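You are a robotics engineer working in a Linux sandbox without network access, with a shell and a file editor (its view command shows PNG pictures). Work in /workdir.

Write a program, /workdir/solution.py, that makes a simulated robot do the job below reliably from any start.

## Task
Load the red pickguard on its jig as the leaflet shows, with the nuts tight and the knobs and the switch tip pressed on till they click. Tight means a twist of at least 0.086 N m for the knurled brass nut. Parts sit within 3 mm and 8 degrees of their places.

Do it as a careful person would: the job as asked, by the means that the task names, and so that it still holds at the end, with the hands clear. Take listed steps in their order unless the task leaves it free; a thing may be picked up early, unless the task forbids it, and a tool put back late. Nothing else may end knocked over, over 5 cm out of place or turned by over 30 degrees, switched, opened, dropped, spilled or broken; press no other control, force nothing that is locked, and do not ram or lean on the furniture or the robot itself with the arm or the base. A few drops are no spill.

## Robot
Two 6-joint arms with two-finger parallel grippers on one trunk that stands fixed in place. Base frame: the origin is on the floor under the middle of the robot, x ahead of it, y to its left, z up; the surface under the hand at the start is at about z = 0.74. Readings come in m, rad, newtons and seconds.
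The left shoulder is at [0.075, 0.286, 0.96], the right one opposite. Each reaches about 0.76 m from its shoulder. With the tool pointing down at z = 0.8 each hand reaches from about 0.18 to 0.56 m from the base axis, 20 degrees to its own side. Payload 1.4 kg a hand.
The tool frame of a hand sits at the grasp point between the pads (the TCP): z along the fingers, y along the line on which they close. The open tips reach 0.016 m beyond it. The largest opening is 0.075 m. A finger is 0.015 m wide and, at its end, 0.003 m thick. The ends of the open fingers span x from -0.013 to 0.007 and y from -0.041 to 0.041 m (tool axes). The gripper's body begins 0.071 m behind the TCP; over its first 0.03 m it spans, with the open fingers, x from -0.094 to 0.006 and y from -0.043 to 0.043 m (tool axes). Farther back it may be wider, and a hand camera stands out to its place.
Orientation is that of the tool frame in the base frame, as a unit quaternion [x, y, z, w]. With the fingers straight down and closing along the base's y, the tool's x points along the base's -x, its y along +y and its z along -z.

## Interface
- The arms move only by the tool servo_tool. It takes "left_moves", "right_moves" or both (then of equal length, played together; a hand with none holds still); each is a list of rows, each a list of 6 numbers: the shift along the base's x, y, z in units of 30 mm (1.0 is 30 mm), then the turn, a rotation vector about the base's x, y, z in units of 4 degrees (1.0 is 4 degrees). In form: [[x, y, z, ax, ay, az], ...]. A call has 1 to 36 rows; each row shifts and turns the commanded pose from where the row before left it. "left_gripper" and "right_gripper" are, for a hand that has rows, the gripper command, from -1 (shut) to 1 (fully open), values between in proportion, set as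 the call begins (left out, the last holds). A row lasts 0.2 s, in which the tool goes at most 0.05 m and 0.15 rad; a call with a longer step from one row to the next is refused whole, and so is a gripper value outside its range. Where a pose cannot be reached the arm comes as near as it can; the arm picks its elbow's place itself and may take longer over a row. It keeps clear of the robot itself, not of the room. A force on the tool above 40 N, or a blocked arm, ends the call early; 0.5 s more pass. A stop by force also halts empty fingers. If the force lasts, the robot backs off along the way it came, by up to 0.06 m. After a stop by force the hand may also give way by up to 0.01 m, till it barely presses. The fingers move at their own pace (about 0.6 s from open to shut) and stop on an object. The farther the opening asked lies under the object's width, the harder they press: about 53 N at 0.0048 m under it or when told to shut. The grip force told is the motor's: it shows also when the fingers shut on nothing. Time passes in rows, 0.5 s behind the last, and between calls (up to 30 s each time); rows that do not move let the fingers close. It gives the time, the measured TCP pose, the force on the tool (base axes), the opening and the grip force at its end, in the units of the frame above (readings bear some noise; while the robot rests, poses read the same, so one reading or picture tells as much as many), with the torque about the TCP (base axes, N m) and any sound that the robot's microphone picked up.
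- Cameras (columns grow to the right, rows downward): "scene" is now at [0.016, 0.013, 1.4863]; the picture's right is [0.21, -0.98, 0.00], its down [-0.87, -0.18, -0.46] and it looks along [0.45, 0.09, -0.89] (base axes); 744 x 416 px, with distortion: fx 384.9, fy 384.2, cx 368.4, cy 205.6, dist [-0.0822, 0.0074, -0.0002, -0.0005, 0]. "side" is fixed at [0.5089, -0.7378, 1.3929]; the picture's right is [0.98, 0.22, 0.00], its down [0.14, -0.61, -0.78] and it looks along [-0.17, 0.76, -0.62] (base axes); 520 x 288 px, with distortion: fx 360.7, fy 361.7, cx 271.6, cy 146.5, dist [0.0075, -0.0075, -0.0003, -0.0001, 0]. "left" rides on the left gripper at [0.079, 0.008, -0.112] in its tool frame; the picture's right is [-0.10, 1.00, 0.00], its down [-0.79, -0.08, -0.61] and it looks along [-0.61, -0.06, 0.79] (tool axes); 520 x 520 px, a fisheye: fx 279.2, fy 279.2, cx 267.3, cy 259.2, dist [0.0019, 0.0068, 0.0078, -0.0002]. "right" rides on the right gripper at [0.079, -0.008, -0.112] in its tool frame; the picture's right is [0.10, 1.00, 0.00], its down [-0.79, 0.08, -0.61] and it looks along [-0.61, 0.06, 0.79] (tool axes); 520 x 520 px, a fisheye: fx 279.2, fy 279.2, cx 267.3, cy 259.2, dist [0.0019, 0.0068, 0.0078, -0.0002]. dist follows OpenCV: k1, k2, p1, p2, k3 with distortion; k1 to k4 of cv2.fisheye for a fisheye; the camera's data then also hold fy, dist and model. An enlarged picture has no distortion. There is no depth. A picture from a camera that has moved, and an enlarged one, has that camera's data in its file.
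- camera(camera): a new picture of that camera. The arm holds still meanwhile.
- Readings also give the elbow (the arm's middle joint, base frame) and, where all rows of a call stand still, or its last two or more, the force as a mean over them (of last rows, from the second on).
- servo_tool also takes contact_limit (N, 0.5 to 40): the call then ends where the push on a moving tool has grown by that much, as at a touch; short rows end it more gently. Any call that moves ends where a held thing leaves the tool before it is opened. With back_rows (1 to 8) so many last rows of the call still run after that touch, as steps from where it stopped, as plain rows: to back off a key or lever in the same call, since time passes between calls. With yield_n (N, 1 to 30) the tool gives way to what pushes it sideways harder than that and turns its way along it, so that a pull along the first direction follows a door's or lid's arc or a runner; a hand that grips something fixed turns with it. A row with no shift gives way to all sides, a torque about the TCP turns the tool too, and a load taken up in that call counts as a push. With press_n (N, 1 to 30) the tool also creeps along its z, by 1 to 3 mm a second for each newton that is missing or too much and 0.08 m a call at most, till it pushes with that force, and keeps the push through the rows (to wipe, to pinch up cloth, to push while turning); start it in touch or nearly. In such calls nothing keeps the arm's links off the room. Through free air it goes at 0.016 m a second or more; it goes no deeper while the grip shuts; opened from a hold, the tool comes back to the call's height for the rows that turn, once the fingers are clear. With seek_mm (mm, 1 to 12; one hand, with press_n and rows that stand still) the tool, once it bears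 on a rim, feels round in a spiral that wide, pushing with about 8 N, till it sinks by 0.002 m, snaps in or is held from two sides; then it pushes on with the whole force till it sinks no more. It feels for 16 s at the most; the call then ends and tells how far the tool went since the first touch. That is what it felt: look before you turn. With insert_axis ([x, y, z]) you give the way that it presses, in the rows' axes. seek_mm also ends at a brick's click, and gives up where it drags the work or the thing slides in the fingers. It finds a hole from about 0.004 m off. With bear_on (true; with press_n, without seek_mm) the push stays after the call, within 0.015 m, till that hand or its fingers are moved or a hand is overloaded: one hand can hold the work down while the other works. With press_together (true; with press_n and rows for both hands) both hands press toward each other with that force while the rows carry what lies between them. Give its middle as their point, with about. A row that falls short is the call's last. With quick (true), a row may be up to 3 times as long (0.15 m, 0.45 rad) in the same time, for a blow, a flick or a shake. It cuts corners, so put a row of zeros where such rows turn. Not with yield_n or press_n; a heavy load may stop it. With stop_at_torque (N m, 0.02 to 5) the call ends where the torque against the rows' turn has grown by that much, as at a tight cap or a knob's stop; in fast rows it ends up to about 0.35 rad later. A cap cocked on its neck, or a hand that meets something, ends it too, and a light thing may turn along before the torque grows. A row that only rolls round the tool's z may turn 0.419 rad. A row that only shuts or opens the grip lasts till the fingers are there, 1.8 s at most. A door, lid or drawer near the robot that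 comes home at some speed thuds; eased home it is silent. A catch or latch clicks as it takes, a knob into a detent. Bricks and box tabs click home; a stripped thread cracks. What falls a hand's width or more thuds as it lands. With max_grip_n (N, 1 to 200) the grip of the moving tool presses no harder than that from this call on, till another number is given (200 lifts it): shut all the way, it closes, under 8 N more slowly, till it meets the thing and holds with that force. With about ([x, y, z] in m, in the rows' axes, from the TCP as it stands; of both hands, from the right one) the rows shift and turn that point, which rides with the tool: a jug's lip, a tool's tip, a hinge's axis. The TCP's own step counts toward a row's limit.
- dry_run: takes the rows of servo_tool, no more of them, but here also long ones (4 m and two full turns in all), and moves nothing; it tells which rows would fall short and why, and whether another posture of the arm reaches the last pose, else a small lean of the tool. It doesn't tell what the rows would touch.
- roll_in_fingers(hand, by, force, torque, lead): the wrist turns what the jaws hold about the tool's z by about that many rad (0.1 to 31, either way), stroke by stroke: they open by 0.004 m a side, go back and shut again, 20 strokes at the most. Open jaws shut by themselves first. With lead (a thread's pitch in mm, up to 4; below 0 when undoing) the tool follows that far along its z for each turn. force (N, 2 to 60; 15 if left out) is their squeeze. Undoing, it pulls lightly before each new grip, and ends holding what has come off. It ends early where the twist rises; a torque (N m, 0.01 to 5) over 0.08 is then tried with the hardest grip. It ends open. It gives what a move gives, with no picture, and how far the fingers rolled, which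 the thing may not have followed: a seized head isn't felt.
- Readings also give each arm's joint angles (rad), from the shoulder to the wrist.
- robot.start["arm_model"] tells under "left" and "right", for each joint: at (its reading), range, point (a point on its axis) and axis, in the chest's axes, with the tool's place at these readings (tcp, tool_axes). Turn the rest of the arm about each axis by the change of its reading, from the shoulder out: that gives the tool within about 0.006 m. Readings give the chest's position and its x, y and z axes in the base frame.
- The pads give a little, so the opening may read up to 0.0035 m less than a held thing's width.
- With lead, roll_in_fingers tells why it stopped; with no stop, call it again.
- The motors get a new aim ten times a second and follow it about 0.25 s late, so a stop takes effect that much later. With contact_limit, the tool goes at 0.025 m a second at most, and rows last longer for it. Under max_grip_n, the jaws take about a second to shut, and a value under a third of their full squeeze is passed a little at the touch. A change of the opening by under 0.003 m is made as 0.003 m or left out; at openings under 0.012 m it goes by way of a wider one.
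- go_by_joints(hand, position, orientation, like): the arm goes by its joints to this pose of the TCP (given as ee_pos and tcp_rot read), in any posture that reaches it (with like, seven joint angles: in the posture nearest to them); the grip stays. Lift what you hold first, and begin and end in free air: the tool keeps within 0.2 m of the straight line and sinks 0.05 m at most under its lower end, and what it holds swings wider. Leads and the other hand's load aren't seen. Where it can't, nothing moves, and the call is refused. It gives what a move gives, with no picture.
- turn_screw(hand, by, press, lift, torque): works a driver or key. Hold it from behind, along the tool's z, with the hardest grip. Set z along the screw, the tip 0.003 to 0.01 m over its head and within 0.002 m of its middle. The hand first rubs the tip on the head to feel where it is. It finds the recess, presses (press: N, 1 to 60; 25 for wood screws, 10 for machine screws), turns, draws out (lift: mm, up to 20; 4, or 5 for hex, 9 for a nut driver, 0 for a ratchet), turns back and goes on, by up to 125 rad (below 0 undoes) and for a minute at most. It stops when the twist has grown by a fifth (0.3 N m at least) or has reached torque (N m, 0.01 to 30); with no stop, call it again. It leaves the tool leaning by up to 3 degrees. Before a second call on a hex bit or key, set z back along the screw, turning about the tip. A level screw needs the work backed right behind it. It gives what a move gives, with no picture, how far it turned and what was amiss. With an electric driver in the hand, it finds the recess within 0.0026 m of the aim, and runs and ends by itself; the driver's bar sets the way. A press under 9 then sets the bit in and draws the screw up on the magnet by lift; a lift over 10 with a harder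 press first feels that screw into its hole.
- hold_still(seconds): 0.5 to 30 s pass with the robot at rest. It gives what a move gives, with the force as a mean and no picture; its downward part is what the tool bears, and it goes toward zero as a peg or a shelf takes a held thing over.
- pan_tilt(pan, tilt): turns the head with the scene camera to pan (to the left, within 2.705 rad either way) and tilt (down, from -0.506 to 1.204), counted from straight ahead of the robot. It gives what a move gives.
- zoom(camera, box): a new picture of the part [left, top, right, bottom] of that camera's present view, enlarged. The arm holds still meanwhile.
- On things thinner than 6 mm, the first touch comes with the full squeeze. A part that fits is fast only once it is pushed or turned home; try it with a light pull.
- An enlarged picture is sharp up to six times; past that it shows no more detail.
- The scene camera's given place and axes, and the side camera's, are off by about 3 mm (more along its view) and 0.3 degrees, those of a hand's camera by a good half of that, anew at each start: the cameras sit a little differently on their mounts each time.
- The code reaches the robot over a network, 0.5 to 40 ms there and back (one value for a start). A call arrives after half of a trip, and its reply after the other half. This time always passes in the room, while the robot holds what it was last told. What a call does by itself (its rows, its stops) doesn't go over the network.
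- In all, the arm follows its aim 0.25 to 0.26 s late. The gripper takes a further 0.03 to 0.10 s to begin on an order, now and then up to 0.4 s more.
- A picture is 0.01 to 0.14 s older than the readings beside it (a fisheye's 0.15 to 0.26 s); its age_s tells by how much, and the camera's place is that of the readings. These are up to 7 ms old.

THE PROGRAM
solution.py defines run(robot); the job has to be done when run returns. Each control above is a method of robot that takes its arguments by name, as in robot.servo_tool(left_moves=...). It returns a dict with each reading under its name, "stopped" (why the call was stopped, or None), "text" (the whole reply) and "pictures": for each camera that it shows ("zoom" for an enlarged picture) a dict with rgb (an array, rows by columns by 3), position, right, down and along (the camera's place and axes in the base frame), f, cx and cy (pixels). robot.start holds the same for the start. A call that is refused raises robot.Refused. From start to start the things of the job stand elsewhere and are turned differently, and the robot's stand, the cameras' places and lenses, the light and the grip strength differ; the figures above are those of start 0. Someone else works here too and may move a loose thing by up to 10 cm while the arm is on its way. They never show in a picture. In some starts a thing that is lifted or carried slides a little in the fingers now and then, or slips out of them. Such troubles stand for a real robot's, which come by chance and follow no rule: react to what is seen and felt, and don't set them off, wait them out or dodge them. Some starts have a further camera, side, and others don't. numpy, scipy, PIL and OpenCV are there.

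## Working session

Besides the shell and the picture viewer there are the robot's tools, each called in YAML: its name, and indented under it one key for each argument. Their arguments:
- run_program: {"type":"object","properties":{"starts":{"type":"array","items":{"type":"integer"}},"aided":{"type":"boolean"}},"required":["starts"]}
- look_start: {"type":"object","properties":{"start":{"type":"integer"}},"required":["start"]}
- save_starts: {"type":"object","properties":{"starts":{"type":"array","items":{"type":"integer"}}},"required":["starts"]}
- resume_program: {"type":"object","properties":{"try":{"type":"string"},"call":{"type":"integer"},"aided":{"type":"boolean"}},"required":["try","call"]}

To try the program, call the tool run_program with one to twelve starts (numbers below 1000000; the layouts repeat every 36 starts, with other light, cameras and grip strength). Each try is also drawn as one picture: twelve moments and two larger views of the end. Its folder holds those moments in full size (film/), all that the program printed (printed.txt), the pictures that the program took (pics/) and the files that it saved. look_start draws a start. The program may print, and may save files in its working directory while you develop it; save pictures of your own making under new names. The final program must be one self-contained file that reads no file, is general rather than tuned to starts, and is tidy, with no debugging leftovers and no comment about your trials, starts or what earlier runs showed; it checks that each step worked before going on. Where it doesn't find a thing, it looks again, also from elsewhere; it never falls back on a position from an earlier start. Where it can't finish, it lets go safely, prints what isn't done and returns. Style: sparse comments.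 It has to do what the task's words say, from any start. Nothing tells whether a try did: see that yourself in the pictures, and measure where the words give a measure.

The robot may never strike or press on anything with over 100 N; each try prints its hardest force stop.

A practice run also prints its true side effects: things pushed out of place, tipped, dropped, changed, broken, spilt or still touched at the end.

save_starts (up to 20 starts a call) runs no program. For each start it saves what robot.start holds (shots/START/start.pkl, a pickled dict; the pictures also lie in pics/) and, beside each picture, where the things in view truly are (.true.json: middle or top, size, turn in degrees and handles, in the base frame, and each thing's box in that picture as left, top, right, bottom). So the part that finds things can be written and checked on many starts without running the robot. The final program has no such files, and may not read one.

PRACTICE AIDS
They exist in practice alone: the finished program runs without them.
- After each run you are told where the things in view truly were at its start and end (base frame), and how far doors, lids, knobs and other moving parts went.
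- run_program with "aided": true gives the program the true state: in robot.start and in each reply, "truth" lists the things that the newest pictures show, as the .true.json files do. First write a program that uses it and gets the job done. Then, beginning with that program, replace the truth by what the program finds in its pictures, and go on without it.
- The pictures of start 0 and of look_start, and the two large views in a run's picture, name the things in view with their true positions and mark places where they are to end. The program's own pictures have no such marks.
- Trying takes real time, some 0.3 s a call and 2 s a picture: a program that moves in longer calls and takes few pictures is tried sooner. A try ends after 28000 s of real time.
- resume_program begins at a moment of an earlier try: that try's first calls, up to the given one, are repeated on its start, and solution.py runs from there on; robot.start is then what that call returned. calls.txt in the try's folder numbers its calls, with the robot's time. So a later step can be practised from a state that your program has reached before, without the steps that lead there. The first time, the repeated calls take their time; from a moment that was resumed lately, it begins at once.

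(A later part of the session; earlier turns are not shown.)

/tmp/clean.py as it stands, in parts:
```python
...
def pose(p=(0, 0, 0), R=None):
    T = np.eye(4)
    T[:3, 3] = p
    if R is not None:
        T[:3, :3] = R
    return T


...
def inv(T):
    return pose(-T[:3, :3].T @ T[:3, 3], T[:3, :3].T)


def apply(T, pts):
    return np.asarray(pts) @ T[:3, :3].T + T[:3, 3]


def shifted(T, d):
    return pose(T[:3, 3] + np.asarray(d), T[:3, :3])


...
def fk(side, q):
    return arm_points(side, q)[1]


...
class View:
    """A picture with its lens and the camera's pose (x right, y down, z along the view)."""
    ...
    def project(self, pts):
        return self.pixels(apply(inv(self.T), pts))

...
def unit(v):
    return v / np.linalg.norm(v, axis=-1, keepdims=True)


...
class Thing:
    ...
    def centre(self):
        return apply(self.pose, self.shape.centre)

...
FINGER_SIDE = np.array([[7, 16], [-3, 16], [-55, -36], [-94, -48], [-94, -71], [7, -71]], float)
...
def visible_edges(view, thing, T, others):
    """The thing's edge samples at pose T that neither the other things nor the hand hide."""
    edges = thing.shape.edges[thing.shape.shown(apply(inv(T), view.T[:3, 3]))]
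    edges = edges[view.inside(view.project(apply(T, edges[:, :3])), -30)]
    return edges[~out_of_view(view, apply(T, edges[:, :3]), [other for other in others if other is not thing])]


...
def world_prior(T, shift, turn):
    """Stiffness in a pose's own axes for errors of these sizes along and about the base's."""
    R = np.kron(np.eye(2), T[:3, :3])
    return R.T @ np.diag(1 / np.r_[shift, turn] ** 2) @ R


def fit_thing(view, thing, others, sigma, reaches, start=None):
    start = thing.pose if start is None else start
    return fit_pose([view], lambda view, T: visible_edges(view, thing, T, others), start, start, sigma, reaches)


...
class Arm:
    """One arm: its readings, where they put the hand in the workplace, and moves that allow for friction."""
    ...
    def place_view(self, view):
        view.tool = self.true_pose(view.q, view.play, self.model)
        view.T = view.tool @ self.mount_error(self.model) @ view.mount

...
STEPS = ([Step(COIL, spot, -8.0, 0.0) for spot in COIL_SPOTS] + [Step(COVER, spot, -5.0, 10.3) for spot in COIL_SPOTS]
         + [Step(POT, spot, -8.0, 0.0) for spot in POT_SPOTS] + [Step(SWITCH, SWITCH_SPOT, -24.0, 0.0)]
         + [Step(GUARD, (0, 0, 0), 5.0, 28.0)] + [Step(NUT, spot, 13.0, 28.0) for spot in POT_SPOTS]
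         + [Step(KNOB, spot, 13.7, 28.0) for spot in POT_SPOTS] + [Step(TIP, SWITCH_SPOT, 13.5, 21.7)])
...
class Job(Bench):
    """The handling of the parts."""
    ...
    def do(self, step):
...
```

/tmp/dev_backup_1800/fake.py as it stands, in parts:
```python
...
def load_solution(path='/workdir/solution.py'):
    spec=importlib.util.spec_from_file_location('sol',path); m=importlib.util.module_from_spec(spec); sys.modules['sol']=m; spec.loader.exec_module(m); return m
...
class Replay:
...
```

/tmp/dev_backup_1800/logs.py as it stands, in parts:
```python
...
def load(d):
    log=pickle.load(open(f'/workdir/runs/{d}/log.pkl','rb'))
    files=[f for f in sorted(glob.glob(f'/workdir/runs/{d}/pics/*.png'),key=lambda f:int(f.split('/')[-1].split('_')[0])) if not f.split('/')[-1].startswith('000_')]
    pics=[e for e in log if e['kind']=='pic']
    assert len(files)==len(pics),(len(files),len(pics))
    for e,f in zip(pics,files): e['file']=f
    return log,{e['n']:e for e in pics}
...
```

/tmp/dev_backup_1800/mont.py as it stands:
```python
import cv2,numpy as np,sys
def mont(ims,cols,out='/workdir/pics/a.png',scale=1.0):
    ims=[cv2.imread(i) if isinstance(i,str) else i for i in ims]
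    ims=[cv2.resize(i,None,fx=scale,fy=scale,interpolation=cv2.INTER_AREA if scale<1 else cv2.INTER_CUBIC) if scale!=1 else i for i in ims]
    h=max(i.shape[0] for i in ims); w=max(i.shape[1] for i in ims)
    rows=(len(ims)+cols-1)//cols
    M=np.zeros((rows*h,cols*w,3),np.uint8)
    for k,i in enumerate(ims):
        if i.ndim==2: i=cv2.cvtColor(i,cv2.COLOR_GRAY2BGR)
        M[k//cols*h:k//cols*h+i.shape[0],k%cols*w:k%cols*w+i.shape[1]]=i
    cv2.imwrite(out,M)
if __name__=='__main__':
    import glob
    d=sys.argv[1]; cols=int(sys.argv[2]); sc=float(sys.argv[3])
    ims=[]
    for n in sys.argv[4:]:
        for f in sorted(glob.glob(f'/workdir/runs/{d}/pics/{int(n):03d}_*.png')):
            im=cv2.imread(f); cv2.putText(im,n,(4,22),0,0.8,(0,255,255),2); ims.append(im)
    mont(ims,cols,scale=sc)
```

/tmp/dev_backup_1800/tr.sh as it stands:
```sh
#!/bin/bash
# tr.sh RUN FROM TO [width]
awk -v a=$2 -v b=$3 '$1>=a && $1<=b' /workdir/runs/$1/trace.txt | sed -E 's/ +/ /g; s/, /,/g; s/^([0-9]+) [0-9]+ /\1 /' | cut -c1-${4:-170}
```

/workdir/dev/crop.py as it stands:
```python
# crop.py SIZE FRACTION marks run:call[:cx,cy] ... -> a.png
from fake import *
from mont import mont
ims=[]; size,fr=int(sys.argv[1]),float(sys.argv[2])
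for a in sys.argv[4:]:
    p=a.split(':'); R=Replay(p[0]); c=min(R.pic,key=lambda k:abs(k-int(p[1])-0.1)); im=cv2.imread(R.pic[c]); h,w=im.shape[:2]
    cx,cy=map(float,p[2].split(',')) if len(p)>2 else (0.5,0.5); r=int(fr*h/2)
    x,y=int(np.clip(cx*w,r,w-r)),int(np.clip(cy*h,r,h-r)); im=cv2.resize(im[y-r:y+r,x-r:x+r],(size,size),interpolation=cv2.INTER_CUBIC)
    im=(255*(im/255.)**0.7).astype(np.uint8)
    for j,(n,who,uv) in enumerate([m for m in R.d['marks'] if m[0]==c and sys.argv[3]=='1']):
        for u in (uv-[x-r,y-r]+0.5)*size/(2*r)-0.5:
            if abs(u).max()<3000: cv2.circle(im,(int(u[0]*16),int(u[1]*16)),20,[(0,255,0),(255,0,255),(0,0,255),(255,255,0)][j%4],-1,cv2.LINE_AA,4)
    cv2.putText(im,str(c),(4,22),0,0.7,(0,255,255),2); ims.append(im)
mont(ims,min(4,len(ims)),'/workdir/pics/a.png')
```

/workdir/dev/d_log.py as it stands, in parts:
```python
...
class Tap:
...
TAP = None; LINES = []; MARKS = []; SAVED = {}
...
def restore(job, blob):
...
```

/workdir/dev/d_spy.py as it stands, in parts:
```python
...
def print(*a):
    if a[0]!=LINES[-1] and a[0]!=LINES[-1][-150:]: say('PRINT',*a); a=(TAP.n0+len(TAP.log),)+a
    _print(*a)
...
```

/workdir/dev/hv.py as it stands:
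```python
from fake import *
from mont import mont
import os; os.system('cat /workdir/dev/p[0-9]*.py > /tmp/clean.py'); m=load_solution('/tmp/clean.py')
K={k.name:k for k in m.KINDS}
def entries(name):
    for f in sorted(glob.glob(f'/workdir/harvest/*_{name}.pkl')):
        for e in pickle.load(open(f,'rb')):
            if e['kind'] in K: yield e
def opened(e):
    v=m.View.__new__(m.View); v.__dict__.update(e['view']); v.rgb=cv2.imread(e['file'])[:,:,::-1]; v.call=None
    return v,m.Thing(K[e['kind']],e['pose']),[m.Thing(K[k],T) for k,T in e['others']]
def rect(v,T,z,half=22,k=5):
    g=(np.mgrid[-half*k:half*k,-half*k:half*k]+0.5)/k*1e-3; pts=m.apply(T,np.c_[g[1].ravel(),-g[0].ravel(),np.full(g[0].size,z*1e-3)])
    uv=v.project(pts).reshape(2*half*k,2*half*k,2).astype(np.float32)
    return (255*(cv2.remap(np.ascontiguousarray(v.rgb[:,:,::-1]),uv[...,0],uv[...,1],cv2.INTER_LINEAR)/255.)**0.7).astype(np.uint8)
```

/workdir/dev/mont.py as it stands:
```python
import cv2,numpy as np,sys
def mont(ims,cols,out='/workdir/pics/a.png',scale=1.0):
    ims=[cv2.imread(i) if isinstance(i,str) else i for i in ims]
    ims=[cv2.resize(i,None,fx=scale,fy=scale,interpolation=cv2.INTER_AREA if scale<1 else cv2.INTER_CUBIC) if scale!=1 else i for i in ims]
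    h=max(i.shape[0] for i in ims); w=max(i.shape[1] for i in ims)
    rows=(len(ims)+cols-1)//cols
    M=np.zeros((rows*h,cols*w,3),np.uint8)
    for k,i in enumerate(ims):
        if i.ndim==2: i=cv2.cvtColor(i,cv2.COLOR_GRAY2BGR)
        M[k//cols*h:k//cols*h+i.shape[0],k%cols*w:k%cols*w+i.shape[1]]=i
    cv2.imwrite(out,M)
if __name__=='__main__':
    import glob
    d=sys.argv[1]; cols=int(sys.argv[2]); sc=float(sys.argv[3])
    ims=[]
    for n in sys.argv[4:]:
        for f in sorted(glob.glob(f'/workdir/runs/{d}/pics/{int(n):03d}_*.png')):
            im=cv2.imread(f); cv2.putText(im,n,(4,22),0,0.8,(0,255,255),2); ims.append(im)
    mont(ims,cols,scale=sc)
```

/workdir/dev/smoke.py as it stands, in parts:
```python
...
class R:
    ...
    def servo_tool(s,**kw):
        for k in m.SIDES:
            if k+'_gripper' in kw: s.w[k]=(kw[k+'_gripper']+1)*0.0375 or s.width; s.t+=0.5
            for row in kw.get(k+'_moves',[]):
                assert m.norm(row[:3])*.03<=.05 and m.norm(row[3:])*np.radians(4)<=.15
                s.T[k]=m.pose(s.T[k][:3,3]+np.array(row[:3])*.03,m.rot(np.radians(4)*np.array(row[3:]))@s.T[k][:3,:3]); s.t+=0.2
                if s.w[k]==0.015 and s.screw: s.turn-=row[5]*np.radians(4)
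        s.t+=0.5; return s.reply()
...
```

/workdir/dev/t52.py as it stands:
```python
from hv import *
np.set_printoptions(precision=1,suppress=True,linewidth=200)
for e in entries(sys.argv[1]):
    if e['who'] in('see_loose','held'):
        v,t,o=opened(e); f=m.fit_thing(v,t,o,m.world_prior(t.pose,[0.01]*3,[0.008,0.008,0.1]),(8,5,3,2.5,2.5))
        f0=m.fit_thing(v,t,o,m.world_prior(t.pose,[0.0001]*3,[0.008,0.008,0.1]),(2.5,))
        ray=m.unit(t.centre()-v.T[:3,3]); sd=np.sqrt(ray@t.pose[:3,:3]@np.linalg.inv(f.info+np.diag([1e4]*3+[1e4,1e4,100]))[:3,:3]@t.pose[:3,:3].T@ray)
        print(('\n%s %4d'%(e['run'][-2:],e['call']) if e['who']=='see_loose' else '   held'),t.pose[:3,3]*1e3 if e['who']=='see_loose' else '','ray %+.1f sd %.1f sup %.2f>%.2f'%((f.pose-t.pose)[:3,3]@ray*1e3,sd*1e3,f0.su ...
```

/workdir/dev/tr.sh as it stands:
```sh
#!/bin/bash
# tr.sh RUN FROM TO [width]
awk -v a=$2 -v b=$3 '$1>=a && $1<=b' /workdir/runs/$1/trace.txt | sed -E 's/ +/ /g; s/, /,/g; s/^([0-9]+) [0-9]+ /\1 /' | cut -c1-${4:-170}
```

```bash
cd /workdir/dev; sed -i "s#^K=.*#K={k.name:k for k in (m.JIG,m.GUARD,m.LEAFLET,m.STAND,m.BAR)+m.PARTS+m.FALLEN+(m.NUT_UPSIDE_DOWN,)}#" hv.py; python t52.py pot | cut -c1-150; ./tr.sh 036_start36 275 440 230
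```

```text
36  277 [ 187.6 -276.7  738.4] ray +2.3 sd 0.8 sup 0.59>0.61
36  302 [391.4 -79.4 738.3] ray +0.0 sd 0.5 sup 0.56>0.56   held  ray +0.5 sd 0.4 sup 0.59>0.59
36  353 [ 409.5 -263.5  740.9] ray -1.0 sd 0.6 sup 0.57>0.59   held  ray +1.6 sd 0.8 sup 0.44>0.45
36  379 [ 415.7 -242.5  741. ] ray -1.0 sd 0.6 sup 0.59>0.59   held  ray -0.1 sd 0.6 sup 0.56>0.56
37  289 [222.9 189.5 740.4] ray -1.0 sd 0.8 sup 0.57>0.57   held  ray -1.1 sd 0.9 sup 0.58>0.59
37  316 [245.5  63.2 740.6] ray -0.3 sd 0.6 sup 0.56>0.57   held  ray -0.4 sd 0.7 sup 0.60>0.60
37  346 [ 487.7 -100.6  740.9] ray -0.4 sd 0.6 sup 0.59>0.59   held  ray -0.1 sd 0.7 sup 0.58>0.58
42  309 [276.6 -50.6 740.7] ray -0.4 sd 0.5 sup 0.61>0.62   held  ray +0.1 sd 0.5 sup 0.59>0.57
42  338 [ 349.6 -131.9  741. ] ray -0.5 sd 0.7 sup 0.56>0.56   held  ray -0.2 sd 0.9 sup 0.54>0.54
42  385 [ 387.6 -302.9  739. ] ray -3.5 sd 0.6 sup 0.54>0.58   held  ray -0.1 sd 0.6 sup 0.55>0.55
44  312 [279.1  76.8 740.7] ray -1.1 sd 0.6 sup 0.57>0.58   held  ray -0.2 sd 0.7 sup 0.60>0.60
44  342 [ 416.8 -275.3  741. ] ray -0.9 sd 0.6 sup 0.61>0.61   held  ray +0.3 sd 0.7 sup 0.55>0.57
44  375 [ 496.9 -117.3  740.3] ray -0.1 sd 0.6 sup 0.59>0.59   held  ray +1.0 sd 0.6 sup 0.60>0.59
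47  264 [232.9 158.8 739.7] ray +5.0 sd 0.8 sup 0.51>0.51   held  ray -1.2 sd 1.1 sup 0.50>0.51
47  407 [235.9  70.5 740.2] ray -0.5 sd 0.7 sup 0.52>0.52   held  ray -0.2 sd 0.9 sup 0.52>0.52
47  535 [ 719.9 -114.2  740.3] ray -0.2 sd 0.7 sup 0.51>0.51   held  ray +2.3 sd 0.6 sup 0.49>0.50
47  554 [369.9 -34.3 739.9] ray -0.8 sd 0.7 sup 0.55>0.56   held  ray -0.3 sd 0.7 sup 0.58>0.57
48  248 [ 286.  -343.6  739.6] ray +0.2 sd 0.6 sup 0.53>0.54   held  ray +0.2 sd 0.6 sup 0.54>0.55
48  281 [ 339.2 -219.9  740.4] ray -0.3 sd 0.6 sup 0.55>0.55   held  ray -0.0 sd 0.6 sup 0.54>0.54
48  306 [ 414.3 -244.7  741. ] ray -0.5 sd 0.7 sup 0.58>0.58   held  ray -0.0 sd 0.7 sup 0.55>0.55
48  567 [ 323.1 -142.4  740.2] ray -1.1 sd 0.7 sup 0.55>0.56   held  ray -0.3 sd 0.6 sup 0.55>0.55
51  354 [321.5 -42.1 740.7] ray -0.3 sd 0.4 sup 0.65>0.66   held  ray +0.7 sd 0.5 sup 0.54>0.58
51  412 [324.2  91.1 739.8] ray +0.9 sd 0.6 sup 0.56>0.56   held  ray -0.5 sd 0.6 sup 0.54>0.53
51  440 [ 503.3 -192.4  740.5] ray -0.3 sd 0.6 sup 0.62>0.62   held  ray -0.7 sd 0.8 sup 0.63>0.63
52  388 [282.8 103.1 740.2] ray -0.5 sd 0.7 sup 0.56>0.57   held  ray -0.0 sd 0.6 sup 0.57>0.57
52  608 [281.5 347.2 739.7] ray -0.7 sd 0.6 sup 0.58>0.58   held  ray -0.0 sd 0.7 sup 0.55>0.55
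52  892 [279.8 348.  739.5] ray -1.0 sd 0.7 sup 0.57>0.58   held  ray -0.2 sd 0.7 sup 0.56>0.57
52 1231 [280.3 346.7 739.6] ray -0.4 sd 0.5 sup 0.61>0.62   held  ray -0.0 sd 0.4 sup 0.55>0.55
52 1290 [290.3  17.6 739.9] ray -0.7 sd 0.7 sup 0.55>0.55   held  ray +0.8 sd 0.7 sup 0.55>0.55
52 1313 [ 695.1 -153.5  739.7] ray +0.0 sd 0.5 sup 0.58>0.58
52 1315 [ 695.2 -154.   739.1] ray +0.1 sd 0.5 sup 0.58>0.59
52 1317 [ 695.3 -153.4  739.4] ray -0.0 sd 0.5 sup 0.57>0.58
52 1319 [ 695.6 -153.8  740.6] ray -0.1 sd 0.5 sup 0.59>0.59
52 1321 [ 694.7 -153.5  739.6] ray +0.4 sd 0.5 sup 0.58>0.58
52 1323 [ 695.6 -153.   740.7] ray -0.1 sd 0.5 sup 0.58>0.58
52 1325 [ 695.5 -153.7  739.9] ray +0.1 sd 0.5 sup 0.58>0.58
52 1327 [ 695.5 -153.4  740.3] ray -0.1 sd 0.6 sup 0.59>0.59
52 1329 [ 695.6 -153.2  740.5] ray -0.0 sd 0.5 sup 0.58>0.58
52 1331 [ 695.4 -153.8  739.9] ray +0.1 sd 0.5 sup 0.57>0.57
52 1333 [ 695.7 -153.3  740.1] ray -0.1 sd 0.6 sup 0.58>0.58
52 1335 [ 695.6 -153.8  740.4] ray -0.0 sd 0.5 sup 0.58>0.58
52 1337 [ 695.  -153.5  739.4] ray +0.1 sd 0.5 sup 0.60>0.59
52 1339 [ 695.1 -153.7  739.6] ray +0.0 sd 0.4 sup 0.60>0.59
52 1356 [ 695.5 -155.2  739.9] ray +0.0 sd 0.5 sup 0.56>0.56
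52 1358 [ 695.3 -154.2  740. ] ray -0.0 sd 0.4 sup 0.60>0.61
52 1360 [ 695.5 -154.   740.3] ray +0.0 sd 0.5 sup 0.57>0.57   held  ray +0.1 sd 0.5 sup 0.40>0.41
52 1375 [ 380.  -111.8  739.9] ray -0.0 sd 0.7 sup 0.56>0.56   held  ray -0.0 sd 0.7 sup 0.53>0.52
53  456 [455.   17.6 740.9] ray -0.4 sd 0.6 sup 0.59>0.60   held  ray +0.8 sd 0.7 sup 0.51>0.51
53  684 [470.6  -6.  740.3] ray -0.9 sd 0.6 sup 0.60>0.60   held  ray -0.2 sd 0.7 sup 0.55>0.56
53  929 [474.2  -8.6 740.6] ray -0.8 sd 0.5 sup 0.62>0.62   held  ray -0.1 sd 0.7 sup 0.43>0.44
53  963 [ 534.  -138.9  742.3] ray -0.5 sd 0.5 sup 0.56>0.57   held  ray -0.6 sd 0.4 sup 0.52>0.51
53  997 [577.1  12.9 740.6] ray -0.3 sd 0.5 sup 0.58>0.58   held  ray -0.4 sd 0.4 sup 0.53>0.53
275 fit fit_mounted sup 0.77 n 292 [-0.5,0.1,0.1] [0.0,0.0,0.0]
275 sight (1) 
275 fit check_seated sup 0.76 n 136 [-0.2,-0.4,0.1] [-0.3,-0.2,-0.0]
275 fit refit sup 0.74 n 136 [-0.2,-0.2,-0.0] [-0.0,0.0,-0.0]
275 check_seated (1) SEATED cover [-0.2,-0.2,-0.0] [-0.0,0.0,-0.0]
275 STEP 7 pot
275 PICK pot right [186.3,-277.3,740.0] w 9.5 lean -22 final
277 fit match sup 0.58 n 167 [1.3,0.4,-1.6] [-0.2,-0.3,8.3]
277 fit match sup 0.59 n 167 [0.6,0.4,-1.6] [0.1,-0.3,1.7]
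277 fit match sup 0.55 n 151 [0.2,0.2,-1.3] [-0.0,-0.3,-2.2]
277 fit match sup 0.54 n 149 [-0.0,0.0,-1.1] [0.0,-0.2,-2.3]
278 move (1) [-0.7,-1.2,-0.5] [-0.3,0.2,-0.0]
279 move (1) [0.1,0.3,1.3] [-0.0,0.1,-0.1]
280 settle (1) err 0.7 at [0.5,0.5,0.7] [0.0,-0.0,-0.1]
281 grip (1) 0.0
281 FAILED Failed('the fingers did not close on the pot')
281 PRINT Trouble: the fingers did not close on the pot
284 grip (1) 10.9
285 move (1) [2.1,0.9,0.0] [0.1,0.0,0.3]
296 fit find_large sup 0.74 n 489 [0.1,0.9,-0.7] [-0.1,0.1,-0.3]
296 fit find_large sup 0.78 n 93 [-0.5,-0.4,0.2] [0.0,-0.0,-0.5]
296 fit find_large sup 0.70 n 96 [-0.7,-2.0,-0.0] [-0.0,-0.0,0.5]
296 survey (11) jig [373.9,81.9,770.0] pickgua(337,332,761|2) pot(388,-77,740|92) pot(407,-262,740|-155) knob(586,-198,740|0) knob(318,-185,740|0) knob(252,-189,740|-0) nut(253,-256,740|-0) nut(195,-36,740|0) lying s(402,229,740|2
296 look_round (0) pickgua(337,332,761|2) pot(388,-77,740|92) pot(407,-262,740|-155) knob(586,-198,740|0) knob(318,-185,740|0) knob(252,-189,740|-0) nut(253,-256,740|-0) nut(195,-36,740|0) lying s(402,229,740|2) pot(188,-277,738|-
296 STEP 7 pot
298 fit match sup 0.16 n 131 [-1.0,-0.4,-0.0] [-0.0,-0.0,0.4]
298 fit match sup 0.59 n 160 [-0.3,-0.0,-0.0] [-0.1,-0.0,-0.4]
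298 fit match sup 0.59 n 159 [-0.5,-0.2,-0.2] [0.0,0.2,-1.4]
298 fit match sup 0.56 n 157 [-0.5,-0.2,0.2] [-0.2,-0.0,1.8]
298 inspect (2) pot [173.4,-285.4,738.2] 59
300 fit match sup 0.65 n 129 [0.1,-1.0,-1.3] [0.1,-0.1,1.8]
300 fit match sup 0.65 n 130 [0.1,0.4,-1.3] [0.1,-0.1,1.8]
300 fit match sup 0.65 n 129 [-0.3,0.3,-1.2] [0.1,-0.1,-5.3]
300 fit match sup 0.60 n 130 [-0.0,0.1,-0.7] [0.0,-0.1,0.3]
300 inspect (2) pot [388.6,-78.3,738.7] 94
300 PICK pot right [388.6,-78.3,738.7] w 9.5 lean 12 final
302 fit match sup 0.51 n 168 [2.1,-0.3,0.9] [-0.0,-0.1,3.6]
302 fit match sup 0.57 n 170 [-0.1,-0.2,-0.3] [0.0,-0.1,-2.2]
302 fit match sup 0.53 n 168 [-0.2,0.2,0.6] [-0.1,-0.1,-0.4]
302 fit match sup 0.52 n 163 [-0.0,0.1,0.6] [-0.1,-0.1,4.5]
303 move (1) [-1.3,-0.6,-0.4] [-0.0,0.3,0.4]
304 move (1) [0.4,-0.4,0.7] [-0.1,-0.2,-0.0]
304 settle (0) err 0.6 at [0.4,-0.4,0.7] [-0.1,-0.2,-0.0]
305 grip (1) 8.2
306 move (1) [-0.2,0.4,-0.1] [-0.1,0.1,0.1]
307 fit see_held sup 0.59 n 125 [-0.0,-0.5,0.1] [-0.6,-0.5,0.3]
310 move (1) [-0.6,-0.4,-0.4] [0.0,-0.0,-0.0]
311 fit fit_mounted sup 0.81 n 132 [-0.7,0.8,0.1] [-0.0,-0.0,0.1]
311 fit see_held sup 0.52 n 120 [-0.3,-0.8,-0.5] [0.4,0.1,-0.4]
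311 sight (1) part-point [-0.2,-1.8,8.1] -0.2
317 settle (6) err 0.4 at [1.0,0.9,3.7] [1.0,-0.1,-0.4]
319 fit fit_mounted sup 0.81 n 117 [0.4,-0.0,-0.2] [0.0,0.0,0.0]
319 fit see_held sup 0.52 n 122 [-0.0,0.0,-0.1] [-0.0,0.2,0.5]
319 sight (2) part-point [0.5,0.9,3.8] 0.3
322 settle (3) err 0.2 at [0.5,0.9,1.9] [0.8,0.2,0.0]
325 feel True -0.1,0.0,-1.2 -0.3,0.0,-1.2 0.1,-0.2,-2.2 [0.5,0.3,0.0]
326 descend (1) f 1.5 above 5.4 z -3.6 F [-0.5,-0.3,6.5] 
327 fit fit_mounted sup 0.75 n 96 [-0.4,-0.5,-1.1] [0.0,0.0,-0.0]
327 fit see_held sup 0.55 n 119 [-0.3,0.1,0.1] [0.0,0.2,0.2]
327 sight (1) part-point [-0.0,0.1,-2.4] 0.4
328 move (1) [-1.1,-0.8,-2.3] [-0.4,0.1,0.2]
329 settle (1) err 0.5 at [0.5,1.3,2.2] [0.0,-0.2,0.2]
331 fit fit_mounted sup 0.80 n 108 [-0.2,-0.3,0.2] [-0.0,0.0,-0.0]
331 fit see_held sup 0.53 n 127 [-0.1,-0.3,-0.2] [0.0,0.1,0.2]
331 sight (2) part-point [0.3,1.5,1.8] 0.8
339 settle (8) err 0.7 at [0.8,1.0,1.3] [0.1,0.2,0.1]
344 feel True -0.5,-0.7,-1.7 -0.7,-0.8,-1.9 -0.7,-0.7,-1.9 -0.6,-0.6,-2.0 -0.6,-0.6,-2.1 [-0.5,0.6,0.1]
345 descend (1) f 1.5 above -1.5 z -10.5 F [-0.8,-1.5,2.3] 
346 fit fit_mounted sup 0.80 n 96 [0.5,-0.7,-0.4] [0.0,-0.0,-0.1]
346 fit see_held sup 0.55 n 97 [0.3,0.2,0.1] [-0.2,0.0,0.5]
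346 sight (1) part-point [-1.8,1.7,-10.0] 1.0
348 grip (1) 19.0
349 move (1) [-0.5,-0.5,-1.4] [-0.2,0.0,0.1]
350 fit fit_mounted sup 0.81 n 116 [-0.1,0.1,0.0] [-0.0,-0.1,-0.0]
350 sight (1) 
350 fit check_seated sup 0.59 n 158 [-0.2,-0.4,-0.1] [0.1,0.1,0.3]
350 fit refit sup 0.59 n 158 [-0.1,-0.5,-0.0] [0.0,0.0,0.2]
350 check_seated (1) SEATED pot [-0.1,-0.5,-0.0] [0.0,0.0,0.2]
350 STEP 8 pot
350 PICK pot right [406.8,-262.5,740.0] w 9.5 lean -0 final
353 fit match sup 0.33 n 162 [1.3,-0.6,-0.1] [0.1,-0.0,-0.5]
353 fit match sup 0.57 n 163 [-0.0,0.6,0.9] [0.2,-0.3,1.2]
353 fit match sup 0.53 n 167 [-0.1,1.1,1.3] [0.1,-0.2,-0.1]
353 fit match sup 0.56 n 163 [0.1,0.4,1.1] [0.2,-0.2,-3.0]
354 move (1) [0.2,0.2,1.0] [0.0,0.2,0.1]
355 move (1) [0.6,0.1,0.8] [0.0,0.2,0.0]
355 settle (0) err 0.6 at [0.6,0.1,0.8] [0.0,0.2,0.0]
356 grip (1) 8.2
357 move (1) [1.1,0.0,0.2] [0.0,0.1,0.2]
358 fit see_held sup 0.42 n 95 [0.4,-0.5,0.2] [-0.5,0.4,0.1]
359 ! servo_tool stopped in row 7 (right hand): the held thing left the tool; the commanded pose is now the measured one
359 FAILED Failed('the right arm was stopped on its way')
359 PRINT Trouble: the right arm was stopped on its way
362 grip (1) 10.9
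363 move (1) [0.3,0.5,-0.4] [0.0,0.1,0.2]
374 fit find_large sup 0.74 n 489 [0.1,0.9,-0.7] [-0.1,0.1,-0.3]
374 fit find_large sup 0.79 n 93 [-0.5,-0.4,0.2] [0.0,-0.0,-0.5]
374 fit find_large sup 0.69 n 96 [-0.7,-2.0,-0.0] [-0.0,-0.0,0.5]
374 survey (11) jig [373.9,81.9,770.0] pickgua(337,332,761|2) switch(195,392,740|92) pot(414,-241,740|-135) knob(586,-198,740|0) knob(318,-185,740|0) knob(252,-189,740|-0) nut(253,-256,740|-0) nut(195,-36,740|0) lying s(402,229,74
374 look_round (0) pickgua(337,332,761|2) switch(195,392,740|92) pot(414,-241,740|-135) knob(586,-198,740|0) knob(318,-185,740|0) knob(252,-189,740|-0) nut(253,-256,740|-0) nut(195,-36,740|0) lying s(402,229,740|2) pot(173,-285,73
374 STEP 8 pot
377 fit match sup 0.61 n 127 [0.6,-1.9,-0.5] [-0.1,0.0,-2.7]
377 fit match sup 0.61 n 127 [-0.2,0.2,-0.5] [-0.1,0.0,-2.7]
377 fit match sup 0.62 n 127 [0.2,-0.1,-0.7] [-0.2,-0.1,-8.3]
377 fit match sup 0.58 n 126 [0.3,0.2,-0.7] [-0.2,-0.1,1.3]
377 inspect (3) pot [414.2,-242.4,739.3] -136
377 PICK pot right [414.2,-242.4,739.3] w 9.5 lean -0 final
379 fit match sup 0.57 n 160 [1.4,-0.3,1.3] [0.3,0.0,0.9]
379 fit match sup 0.58 n 160 [-0.6,1.0,1.7] [0.2,-0.1,0.8]
379 fit match sup 0.57 n 163 [-0.3,0.8,1.8] [0.2,-0.0,-2.5]
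379 fit match sup 0.53 n 167 [-0.5,0.8,1.7] [0.2,-0.1,-1.1]
380 move (1) [-0.7,-0.6,-1.0] [-0.2,0.2,0.1]
381 move (1) [-1.0,0.2,-0.6] [0.1,0.4,-0.0]
382 settle (1) err 1.0 at [0.9,0.3,-0.4] [0.1,0.0,-0.0]
383 grip (1) 8.2
384 move (1) [0.0,0.1,-0.6] [-0.0,0.1,0.5]
385 fit see_held sup 0.56 n 103 [-0.2,-0.3,0.2] [0.6,-0.5,-0.0]
387 move (1) [-0.2,-0.5,-0.2] [-0.2,0.2,-0.0]
388 fit fit_mounted sup 0.78 n 109 [-0.0,0.6,0.3] [-0.0,0.0,0.0]
388 fit see_held sup 0.54 n 104 [-0.5,-0.1,-0.2] [0.3,-0.1,0.4]
388 sight (1) part-point [-0.7,-1.1,8.3] 0.5
389 settle (1) err 0.3 at [1.1,0.8,3.0] [0.4,-0.2,0.3]
391 fit fit_mounted sup 0.78 n 100 [0.3,0.2,-0.2] [0.0,0.0,-0.1]
391 fit see_held sup 0.55 n 105 [-0.1,0.1,0.0] [-0.4,-0.0,0.3]
391 sight (2) part-point [0.7,0.6,3.1] 0.9
392 settle (1) err 0.3 at [0.4,0.4,1.7] [-0.2,-0.1,0.0]
394 feel True -0.1,-0.4,-1.9 -0.2,-0.4,-3.2 [-0.6,0.2,0.0]
395 descend (1) f 1.5 above 2.5 z -6.5 F [-0.6,0.4,1.4] 
396 fit fit_mounted sup 0.80 n 85 [0.1,-0.7,-0.9] [-0.0,-0.0,-0.1]
396 fit see_held sup 0.58 n 87 [-0.0,-0.2,0.1] [0.1,0.2,0.0]
396 sight (1) part-point [0.2,-0.1,-5.5] 0.6
398 grip (1) 19.0
399 move (1) [0.2,-0.3,0.0] [0.2,-0.1,0.0]
400 fit fit_mounted sup 0.74 n 112 [-0.3,-0.3,-0.2] [-0.0,0.0,0.0]
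400 sight (1) 
400 fit check_seated sup 0.59 n 144 [-0.3,0.5,0.3] [0.0,-0.0,-0.2]
400 fit refit sup 0.58 n 144 [-0.1,0.4,0.0] [-0.0,0.0,-0.2]
400 check_seated (1) SEATED pot [-0.1,0.4,0.0] [-0.0,0.0,-0.2]
400 STEP 9 pot
401 ! servo_tool right hand out of reach,approached as far as the arm can: row 19 (row 19: the arm would meet the robot's body; short by 0.006 m and 0.0 rad)
401 FAILED Failed('the right arm was stopped on its way')
401 PRINT Trouble: the right arm was stopped on its way
404 grip (1) 10.9
405 move (1) [2.7,0.5,-0.4] [-0.0,-0.0,0.1]
416 fit find_large sup 0.74 n 489 [0.1,0.9,-0.7] [-0.1,0.1,-0.3]
416 fit find_large sup 0.76 n 93 [-0.4,-0.5,0.1] [0.0,-0.0,-0.5]
416 fit find_large sup 0.69 n 96 [-0.7,-2.0,-0.0] [-0.0,-0.0,0.5]
416 survey (11) jig [373.9,81.9,770.0] pickgua(337,332,761|2) switch(195,392,740|92) knob(586,-198,740|0) knob(318,-185,740|0) knob(252,-189,740|-0) nut(253,-256,740|-0) nut(195,-36,740|0) lying s(402,229,740|2) pot(173,-285,738|5
416 look_round (0) pickgua(337,332,761|2) switch(195,392,740|92) knob(586,-198,740|0) knob(318,-185,740|0) knob(252,-189,740|-0) nut(253,-256,740|-0) nut(195,-36,740|0) lying s(402,229,740|2) pot(173,-285,738|59) stand(337,332,761
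416 STEP 9 pot
418 fit match sup 0.61 n 135 [0.3,0.3,0.5] [-0.0,-0.1,-4.2]
418 fit match sup 0.59 n 149 [-0.1,0.1,0.2] [-0.3,0.0,1.3]
418 fit match sup 0.58 n 148 [-0.3,0.1,0.3] [-0.0,-0.0,1.0]
418 fit match sup 0.63 n 157 [-0.2,0.1,-0.1] [0.1,0.2,-1.8]
418 inspect (2) pot [173.6,-285.1,738.1] 101
419 ! servo_tool right hand out of reach,approached as far as the arm can: row 14 (row 14: the arm would meet the robot's body; short by 0.004 m and 0.0 rad)
419 FAILED Failed('the right arm was stopped on its way')
419 PRINT Trouble: the right arm was stopped on its way
422 grip (1) 10.9
423 move (1) [1.3,0.6,0.9] [0.1,-0.2,0.0]
434 fit find_large sup 0.74 n 489 [0.1,0.9,-0.7] [-0.1,0.1,-0.3]
434 fit find_large sup 0.76 n 93 [-0.4,-0.5,0.1] [0.0,-0.0,-0.5]
434 fit find_large sup 0.69 n 96 [-0.7,-2.0,-0.0] [-0.0,-0.0,0.5]
434 survey (11) jig [373.9,81.9,770.0] pickgua(337,332,761|2) switch(195,392,740|92) knob(586,-198,740|0) knob(318,-185,740|0) knob(252,-189,740|-0) nut(253,-256,740|-0) nut(195,-36,740|0) lying s(402,229,740|2) pot(174,-285,738|1
434 look_round (0) pickgua(337,332,761|2) switch(195,392,740|92) knob(586,-198,740|0) knob(318,-185,740|0) knob(252,-189,740|-0) nut(253,-256,740|-0) nut(195,-36,740|0) lying s(402,229,740|2) pot(174,-285,738|101) stand(337,332,76
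434 STEP 9 pot
436 fit match sup 0.59 n 130 [0.2,-0.1,0.2] [0.1,-0.0,-0.5]
436 fit match sup 0.60 n 130 [-0.5,0.3,0.4] [0.1,-0.0,-2.3]
436 fit match sup 0.55 n 137 [-0.1,-0.2,0.5] [-0.3,-0.0,0.4]
436 fit match sup 0.56 n 131 [-0.4,-0.1,0.3] [-0.1,-0.1,-0.3]
436 inspect (2) pot [173.9,-285.3,738.4] 99
437 ! servo_tool right hand out of reach,approached as far as the arm can: row 14 (row 14: the arm would meet the robot's body; short by 0.003 m and 0.0 rad)
437 FAILED Failed('the right arm was stopped on its way')
437 PRINT Trouble: the right arm was stopped on its way
440 grip (1) 10.9
```

```bash
cd /workdir/dev; python crop.py 480 1 1 036_start36:277 036_start36:298 036_start47:264; ls /workdir/runs/036_start36 | head -20; python - <<'E'
import json,glob
for f in glob.glob('/workdir/shots/0/pics/*scene*.true.json'):
    d=json.load(open(f)); 
    for t in (d if isinstance(d,list) else d.get('things',d)):
        if 'pot' in str(t.get('name','')): print(t)
E
```

```text
calls.txt
film
film.png
log.pkl
pics
printed.txt
solution.py
trace.txt
{'name': 'new potentiometer', 'centre': [0.387, -0.071, 0.758], 'size': [0.03, 0.024, 0.036], 'yaw': 92.0, 'tilt': 0, 'foot_top_z': [0.74, 0.776], 'box': [435, 213, 450, 227]}
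{'name': 'new potentiometer', 'centre': [0.18, -0.272, 0.758], 'size': [0.03, 0.024, 0.036], 'yaw': -175.0, 'tilt': 0, 'foot_top_z': [0.74, 0.776], 'box': [529, 328, 542, 334]}
{'name': 'new potentiometer', 'centre': [0.402, -0.261, 0.758], 'size': [0.03, 0.024, 0.036], 'yaw': -156.0, 'tilt': 0, 'foot_top_z': [0.74, 0.776], 'box': [525, 223, 532, 238]}
```

View /workdir/pics/a.png

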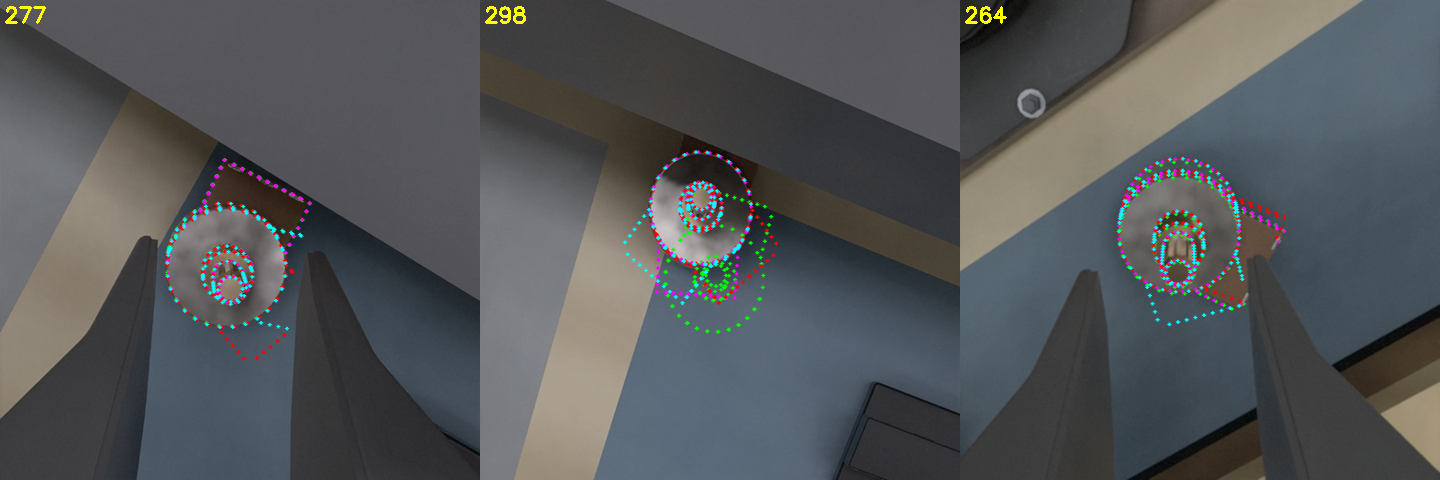

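```bash
cd /workdir/dev; cat > ../solution.py <<'E'
import numpy as np
def run(robot):
    def pic(): robot.zoom(camera="right", box=[190,190,350,350])
    pic()
    for w in (0.020,0.016,0.013,0.010,0.006,0.0):
        r=robot.servo_tool(right_moves=[[0]*6],right_gripper=2*w/0.075-1)
        print(w,r['right_width'],r['right_grip_force'],r['right_ee_pos'],r['right_ft_force']); pic()
    robot.zoom(camera="scene", box=[480,290,600,370])
E
head -c 600 /workdir/runs/036_start36/calls.txt; sed -n 278,283p /workdir/runs/036_start36/calls.txt | cut -c1-200
```

```text
1 0.8 s go_by_joints
2 5.9 s servo_tool
3 6.7 s go_by_joints
4 11.7 s servo_tool
5 12.8 s pan_tilt
6 12.8 s camera
7 13.3 s zoom
8 13.3 s zoom
9 13.4 s camera
10 13.5 s zoom
11 13.5 s zoom
12 13.5 s zoom
13 13.6 s zoom
14 13.6 s zoom
15 13.7 s zoom
16 13.7 s zoom
17 13.7 s zoom
18 13.8 s zoom
19 36.9 s servo_tool
20 36.9 s zoom
21 40.2 s servo_tool
22 40.2 s zoom
23 46.4 s servo_tool
24 46.4 s zoom
25 51.8 s servo_tool
26 51.8 s zoom
27 55.9 s servo_tool
28 55.9 s zoom
29 64.4 s servo_tool
30 65.5 s servo_tool
31 65.6 s zoom
32 68.7 s servo_tool
33 68.8 s zoom
34 73.0 s servo_tool
35 73.0 s zo278 435.0 s servo_tool
279 435.9 s servo_tool
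280 436.6 s servo_tool
281 438.0 s servo_tool
282 438.7 s go_by_joints
283 439.4 s servo_tool
```

resume_program:
  try: "036_start36"
  call: 280

```text
start 36: the program ran to its end; ended at 444 s after 14 calls; force stops 0; side effects: none; picture: runs/037_start36/film.png
truly, at the start (base frame, m): red pickguard middle [0.336, 0.334, 0.763], turned -89.0 degrees; bare single coil middle [0.489, -0.122, 0.749], turned -69.0 degrees; cream coil cover middle [0.674, -0.242, 0.749], turned 7.0 degrees; new potentiometer middle [0.387, -0.071, 0.758], turned 92.0 degrees; bare single coil middle [0.433, -0.094, 0.749], turned -97.0 degrees; cream coil cover middle [0.468, -0.241, 0.749], turned -102.0 degrees; new potentiometer middle [0.18, -0.272, 0.758], turned -175.0 degrees; bare single coil middle [0.295, -0.294, 0.749], turned 91.0 degrees; cream coil cover middle [0.355, -0.145, 0.749], turned -92.0 degrees; new potentiometer middle [0.402, -0.261, 0.758], turned -156.0 degrees; green blade switch middle [0.195, 0.403, 0.763], turned -89.0 degrees; knurled brass nut middle [0.251, -0.253, 0.742], turned -164.0 degrees; chrome dome knob middle [0.316, -0.182, 0.749], turned -19.0 degrees; knurled brass nut middle [0.194, -0.032, 0.742], turned 162.0 degrees; chrome dome knob middle [0.25, -0.186, 0.749], turned -86.0 degrees; knurled brass nut middle [0.17, -0.149, 0.742], turned 170.0 degrees
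truly, at the end (base frame, m): red pickguard middle [0.336, 0.334, 0.763], turned -89.0 degrees; bare single coil middle [0.335, 0.119, 0.771], turned -100.0 degrees; cream coil cover middle [0.334, 0.118, 0.774], turned 80.0 degrees; new potentiometer middle [0.387, -0.071, 0.758], turned 92.0 degrees; bare single coil middle [0.394, 0.119, 0.771], turned -90.0 degrees; cream coil cover middle [0.394, 0.119, 0.774], turned 90.0 degrees; new potentiometer middle [0.17, -0.279, 0.758], turned 178.0 degrees; bare single coil middle [0.455, 0.12, 0.771], turned 90.0 degrees; cream coil cover middle [0.454, 0.12, 0.774], turned -90.0 degrees; new potentiometer middle [0.402, -0.261, 0.758], turned -156.0 degrees; green blade switch middle [0.195, 0.403, 0.763], turned -89.0 degrees; knurled brass nut middle [0.251, -0.253, 0.742], turned -164.0 degrees; chrome dome knob middle [0.316, -0.182, 0.749], turned -19.0 degrees; knurled brass nut middle [0.194, -0.032, 0.742], turned 162.0 degrees; chrome dome knob middle [0.25, -0.186, 0.749], turned -86.0 degrees; knurled brass nut middle [0.17, -0.149, 0.742], turned 170.0 degrees
0.02 0.0207 0.1 [0.1827, -0.2671, 0.7713] [-0.6, -0.3, 0.2]
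0.016 0.0156 0.1 [0.1827, -0.2671, 0.7713] [0.2, 0.1, 1.1]
0.013 0.0126 0.1 [0.1826, -0.2671, 0.7713] [0.0, 0.0, 0.7]
0.01 0.0092 0.1 [0.1826, -0.2671, 0.7713] [-0.3, -0.5, 0.4]
0.006 0.0065 0.1 [0.1826, -0.2671, 0.7713] [-0.4, -0.3, 0.8]
0.0 0.0 37.5 [0.1826, -0.2671, 0.7713] [-1.1, 0.3, -0.2]
```

```bash
cd /workdir/dev; ls /workdir/runs/037_start36/pics | tail -9; python - <<'E'
import cv2,glob
from mont import mont
fs=sorted(glob.glob('/workdir/runs/037_start36/pics/*.png'),key=lambda f:int(f.split('/')[-1].split('_')[0]))[-8:]
mont([cv2.resize((255*(cv2.imread(f)/255.)**0.7).astype('uint8'),(400,400)) for f in fs],4,'/workdir/pics/a.png')
E
```

```text
322_zoom.png
324_zoom.json
324_zoom.png
327_zoom.json
327_zoom.png
329_zoom.json
329_zoom.png
330_zoom.json
330_zoom.png
```

View /workdir/pics/a.png

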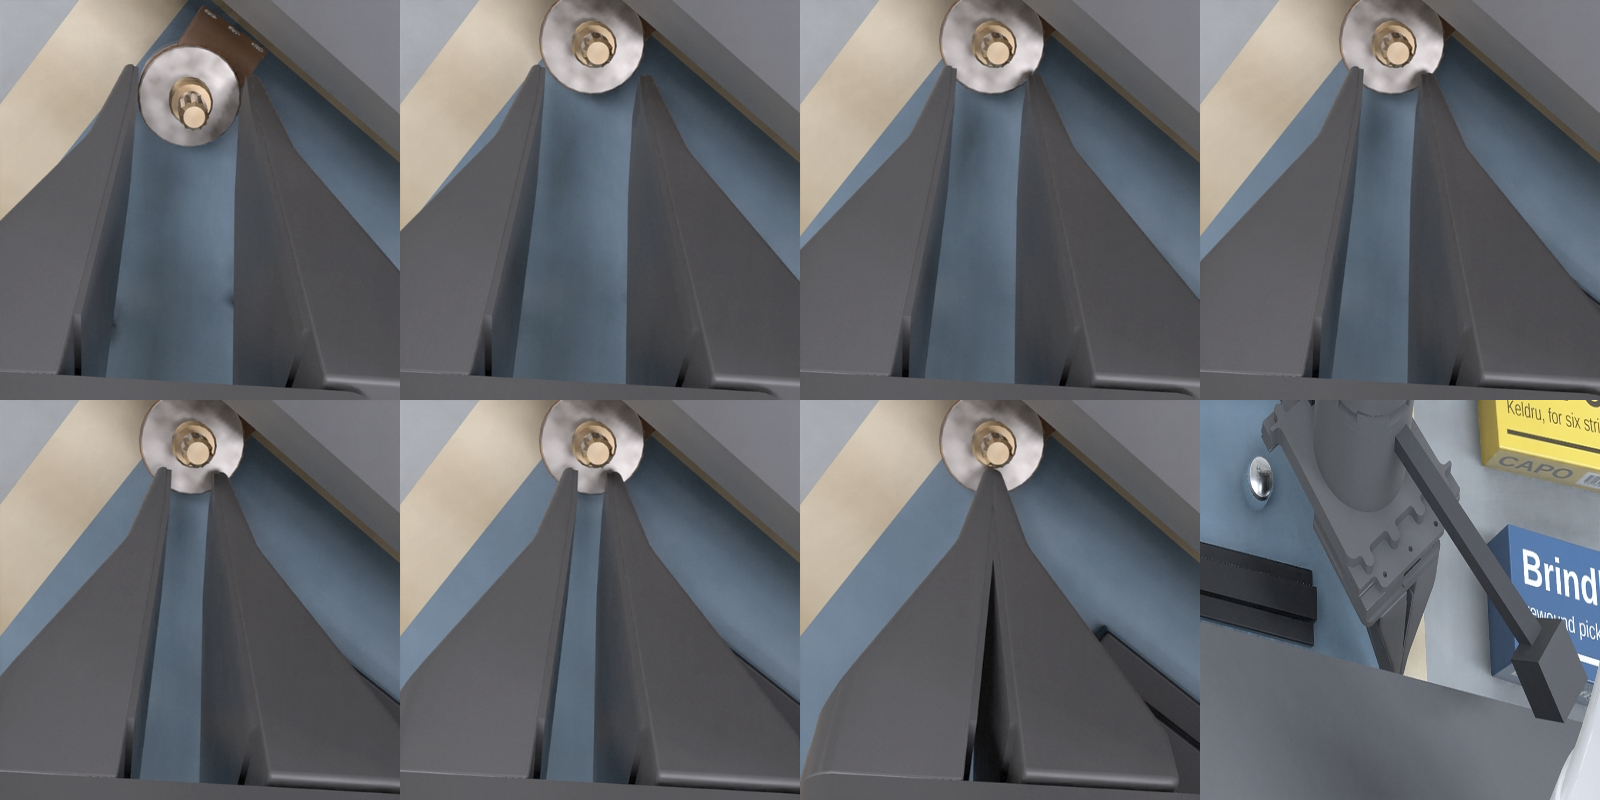

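```bash
cd /workdir/dev; cat > t53.py <<'E'
from fake import *
import json,io,contextlib
np.set_printoptions(precision=1,suppress=True,linewidth=200)
run='036_start36'; m=load_solution(f'/workdir/runs/{run}/solution.py'); R=Replay(run)
R.i=275; m.TAP=m.Tap(R); m.TAP.n0=275; m.LINES.append(''); job=m.Job(m.TAP); m.restore(job,R.d['saved'][275])
class Stop(BaseException): pass
def g(s,*a,**k): raise Stop
m.Arm.grip=g
try: job.do(m.STEPS[6])
except Stop: pass
arm=job.active; pot=[t for t in job.loose if t.name=='pot' and t.pose[0,3]<0.2][0]
f=sorted(glob.glob('/workdir/runs/037_start36/pics/*.png'),key=lambda f:int(f.split('/')[-1].split('_')[0]))[-8]
d=json.load(open(f[:-3]+'json')); d['rgb']=cv2.imread(f)[:,:,::-1]; v=m.View(d)
v.arm,v.mount,v.width,v.q,v.play=arm,m.inv(m.fk(arm.side,arm.q))@v.T,arm.width,arm.q,arm.play; arm.place_view(v)
print(arm.q,(arm.model*1e3))
side=np.c_[m.FINGER_SIDE[:,0],np.zeros(6),m.FINGER_SIDE[:,1]]*1e-3
print('planned',m.apply(m.inv(pot.pose)@v.tool,side[:2])*1e3)
for dz in (-4,-2,0,2,4):
    ray=m.unit(pot.centre()-v.T[:3,3]); T=m.shifted(pot.pose,ray*dz*1e-3)
    fit=m.fit_thing(v,pot,[],m.world_prior(T,[0.01]*3,[0.008,0.008,0.1]),(12,8,5,3,2.5,2.5),T)
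    print(dz,round(fit.support,2),(fit.pose-pot.pose)[:3,3]*1e3,m.apply(m.inv(fit.pose)@v.tool,side[:2])[:,2]*1e3)
im=cv2.resize(cv2.imread(f),None,fx=2,fy=2,interpolation=cv2.INTER_CUBIC)
for u in v.project(m.apply(fit.pose,m.visible_edges(v,pot,fit.pose,[])[:,:3])): cv2.circle(im,(int(u[0]*2+.5),int(u[1]*2+.5)),1,(0,255,0),-1)
for s in (1,-1):
    for u in v.project(m.apply(v.tool,np.linspace(side[0],side[-1],40)+[0,s*arm.width/2,0])): cv2.circle(im,(int(u[0]*2+.5),int(u[1]*2+.5)),1,(0,0,255),-1)
    for u in v.project(m.apply(v.tool,np.r_[np.linspace(side[0],side[1],5),np.linspace(side[1],side[2],30)]+[0,s*arm.width/2,0])): cv2.circle(im,(int(u[0]*2+.5),int(u[1]*2+.5)),1,(0,255,255),-1)
cv2.imwrite('/workdir/pics/a.png',im[:700,100:900])
E
python t53.py
```

```text
[ 0.4  0.5  2.4  0.7 -0.   0.2] [ 17.6  -7.8   5.5 -17.1 -42.3  -4.2   0.8  -3.1  -1.4  -5.5 -17.3   2.7  -2.5   0.7   1.6  -2.9  -5.9  -0.3   0.    0.9   0.7   8.8   6.2   0. ]
planned [[ 7.2  4.  19.5]
 [-0.8 -0.6 15.7]]
-4 0.67 [-0.3 -0.3 -0.5] [20.  16.2]
-2 0.67 [-0.3 -0.2 -0.5] [20.  16.3]
0 0.67 [-0.3 -0.3 -0.6] [20.  16.3]
2 0.67 [-0.2 -0.2 -0.7] [20.2 16.4]
4 0.66 [-0.1 -0.1 -1.6] [21.  17.3]
```

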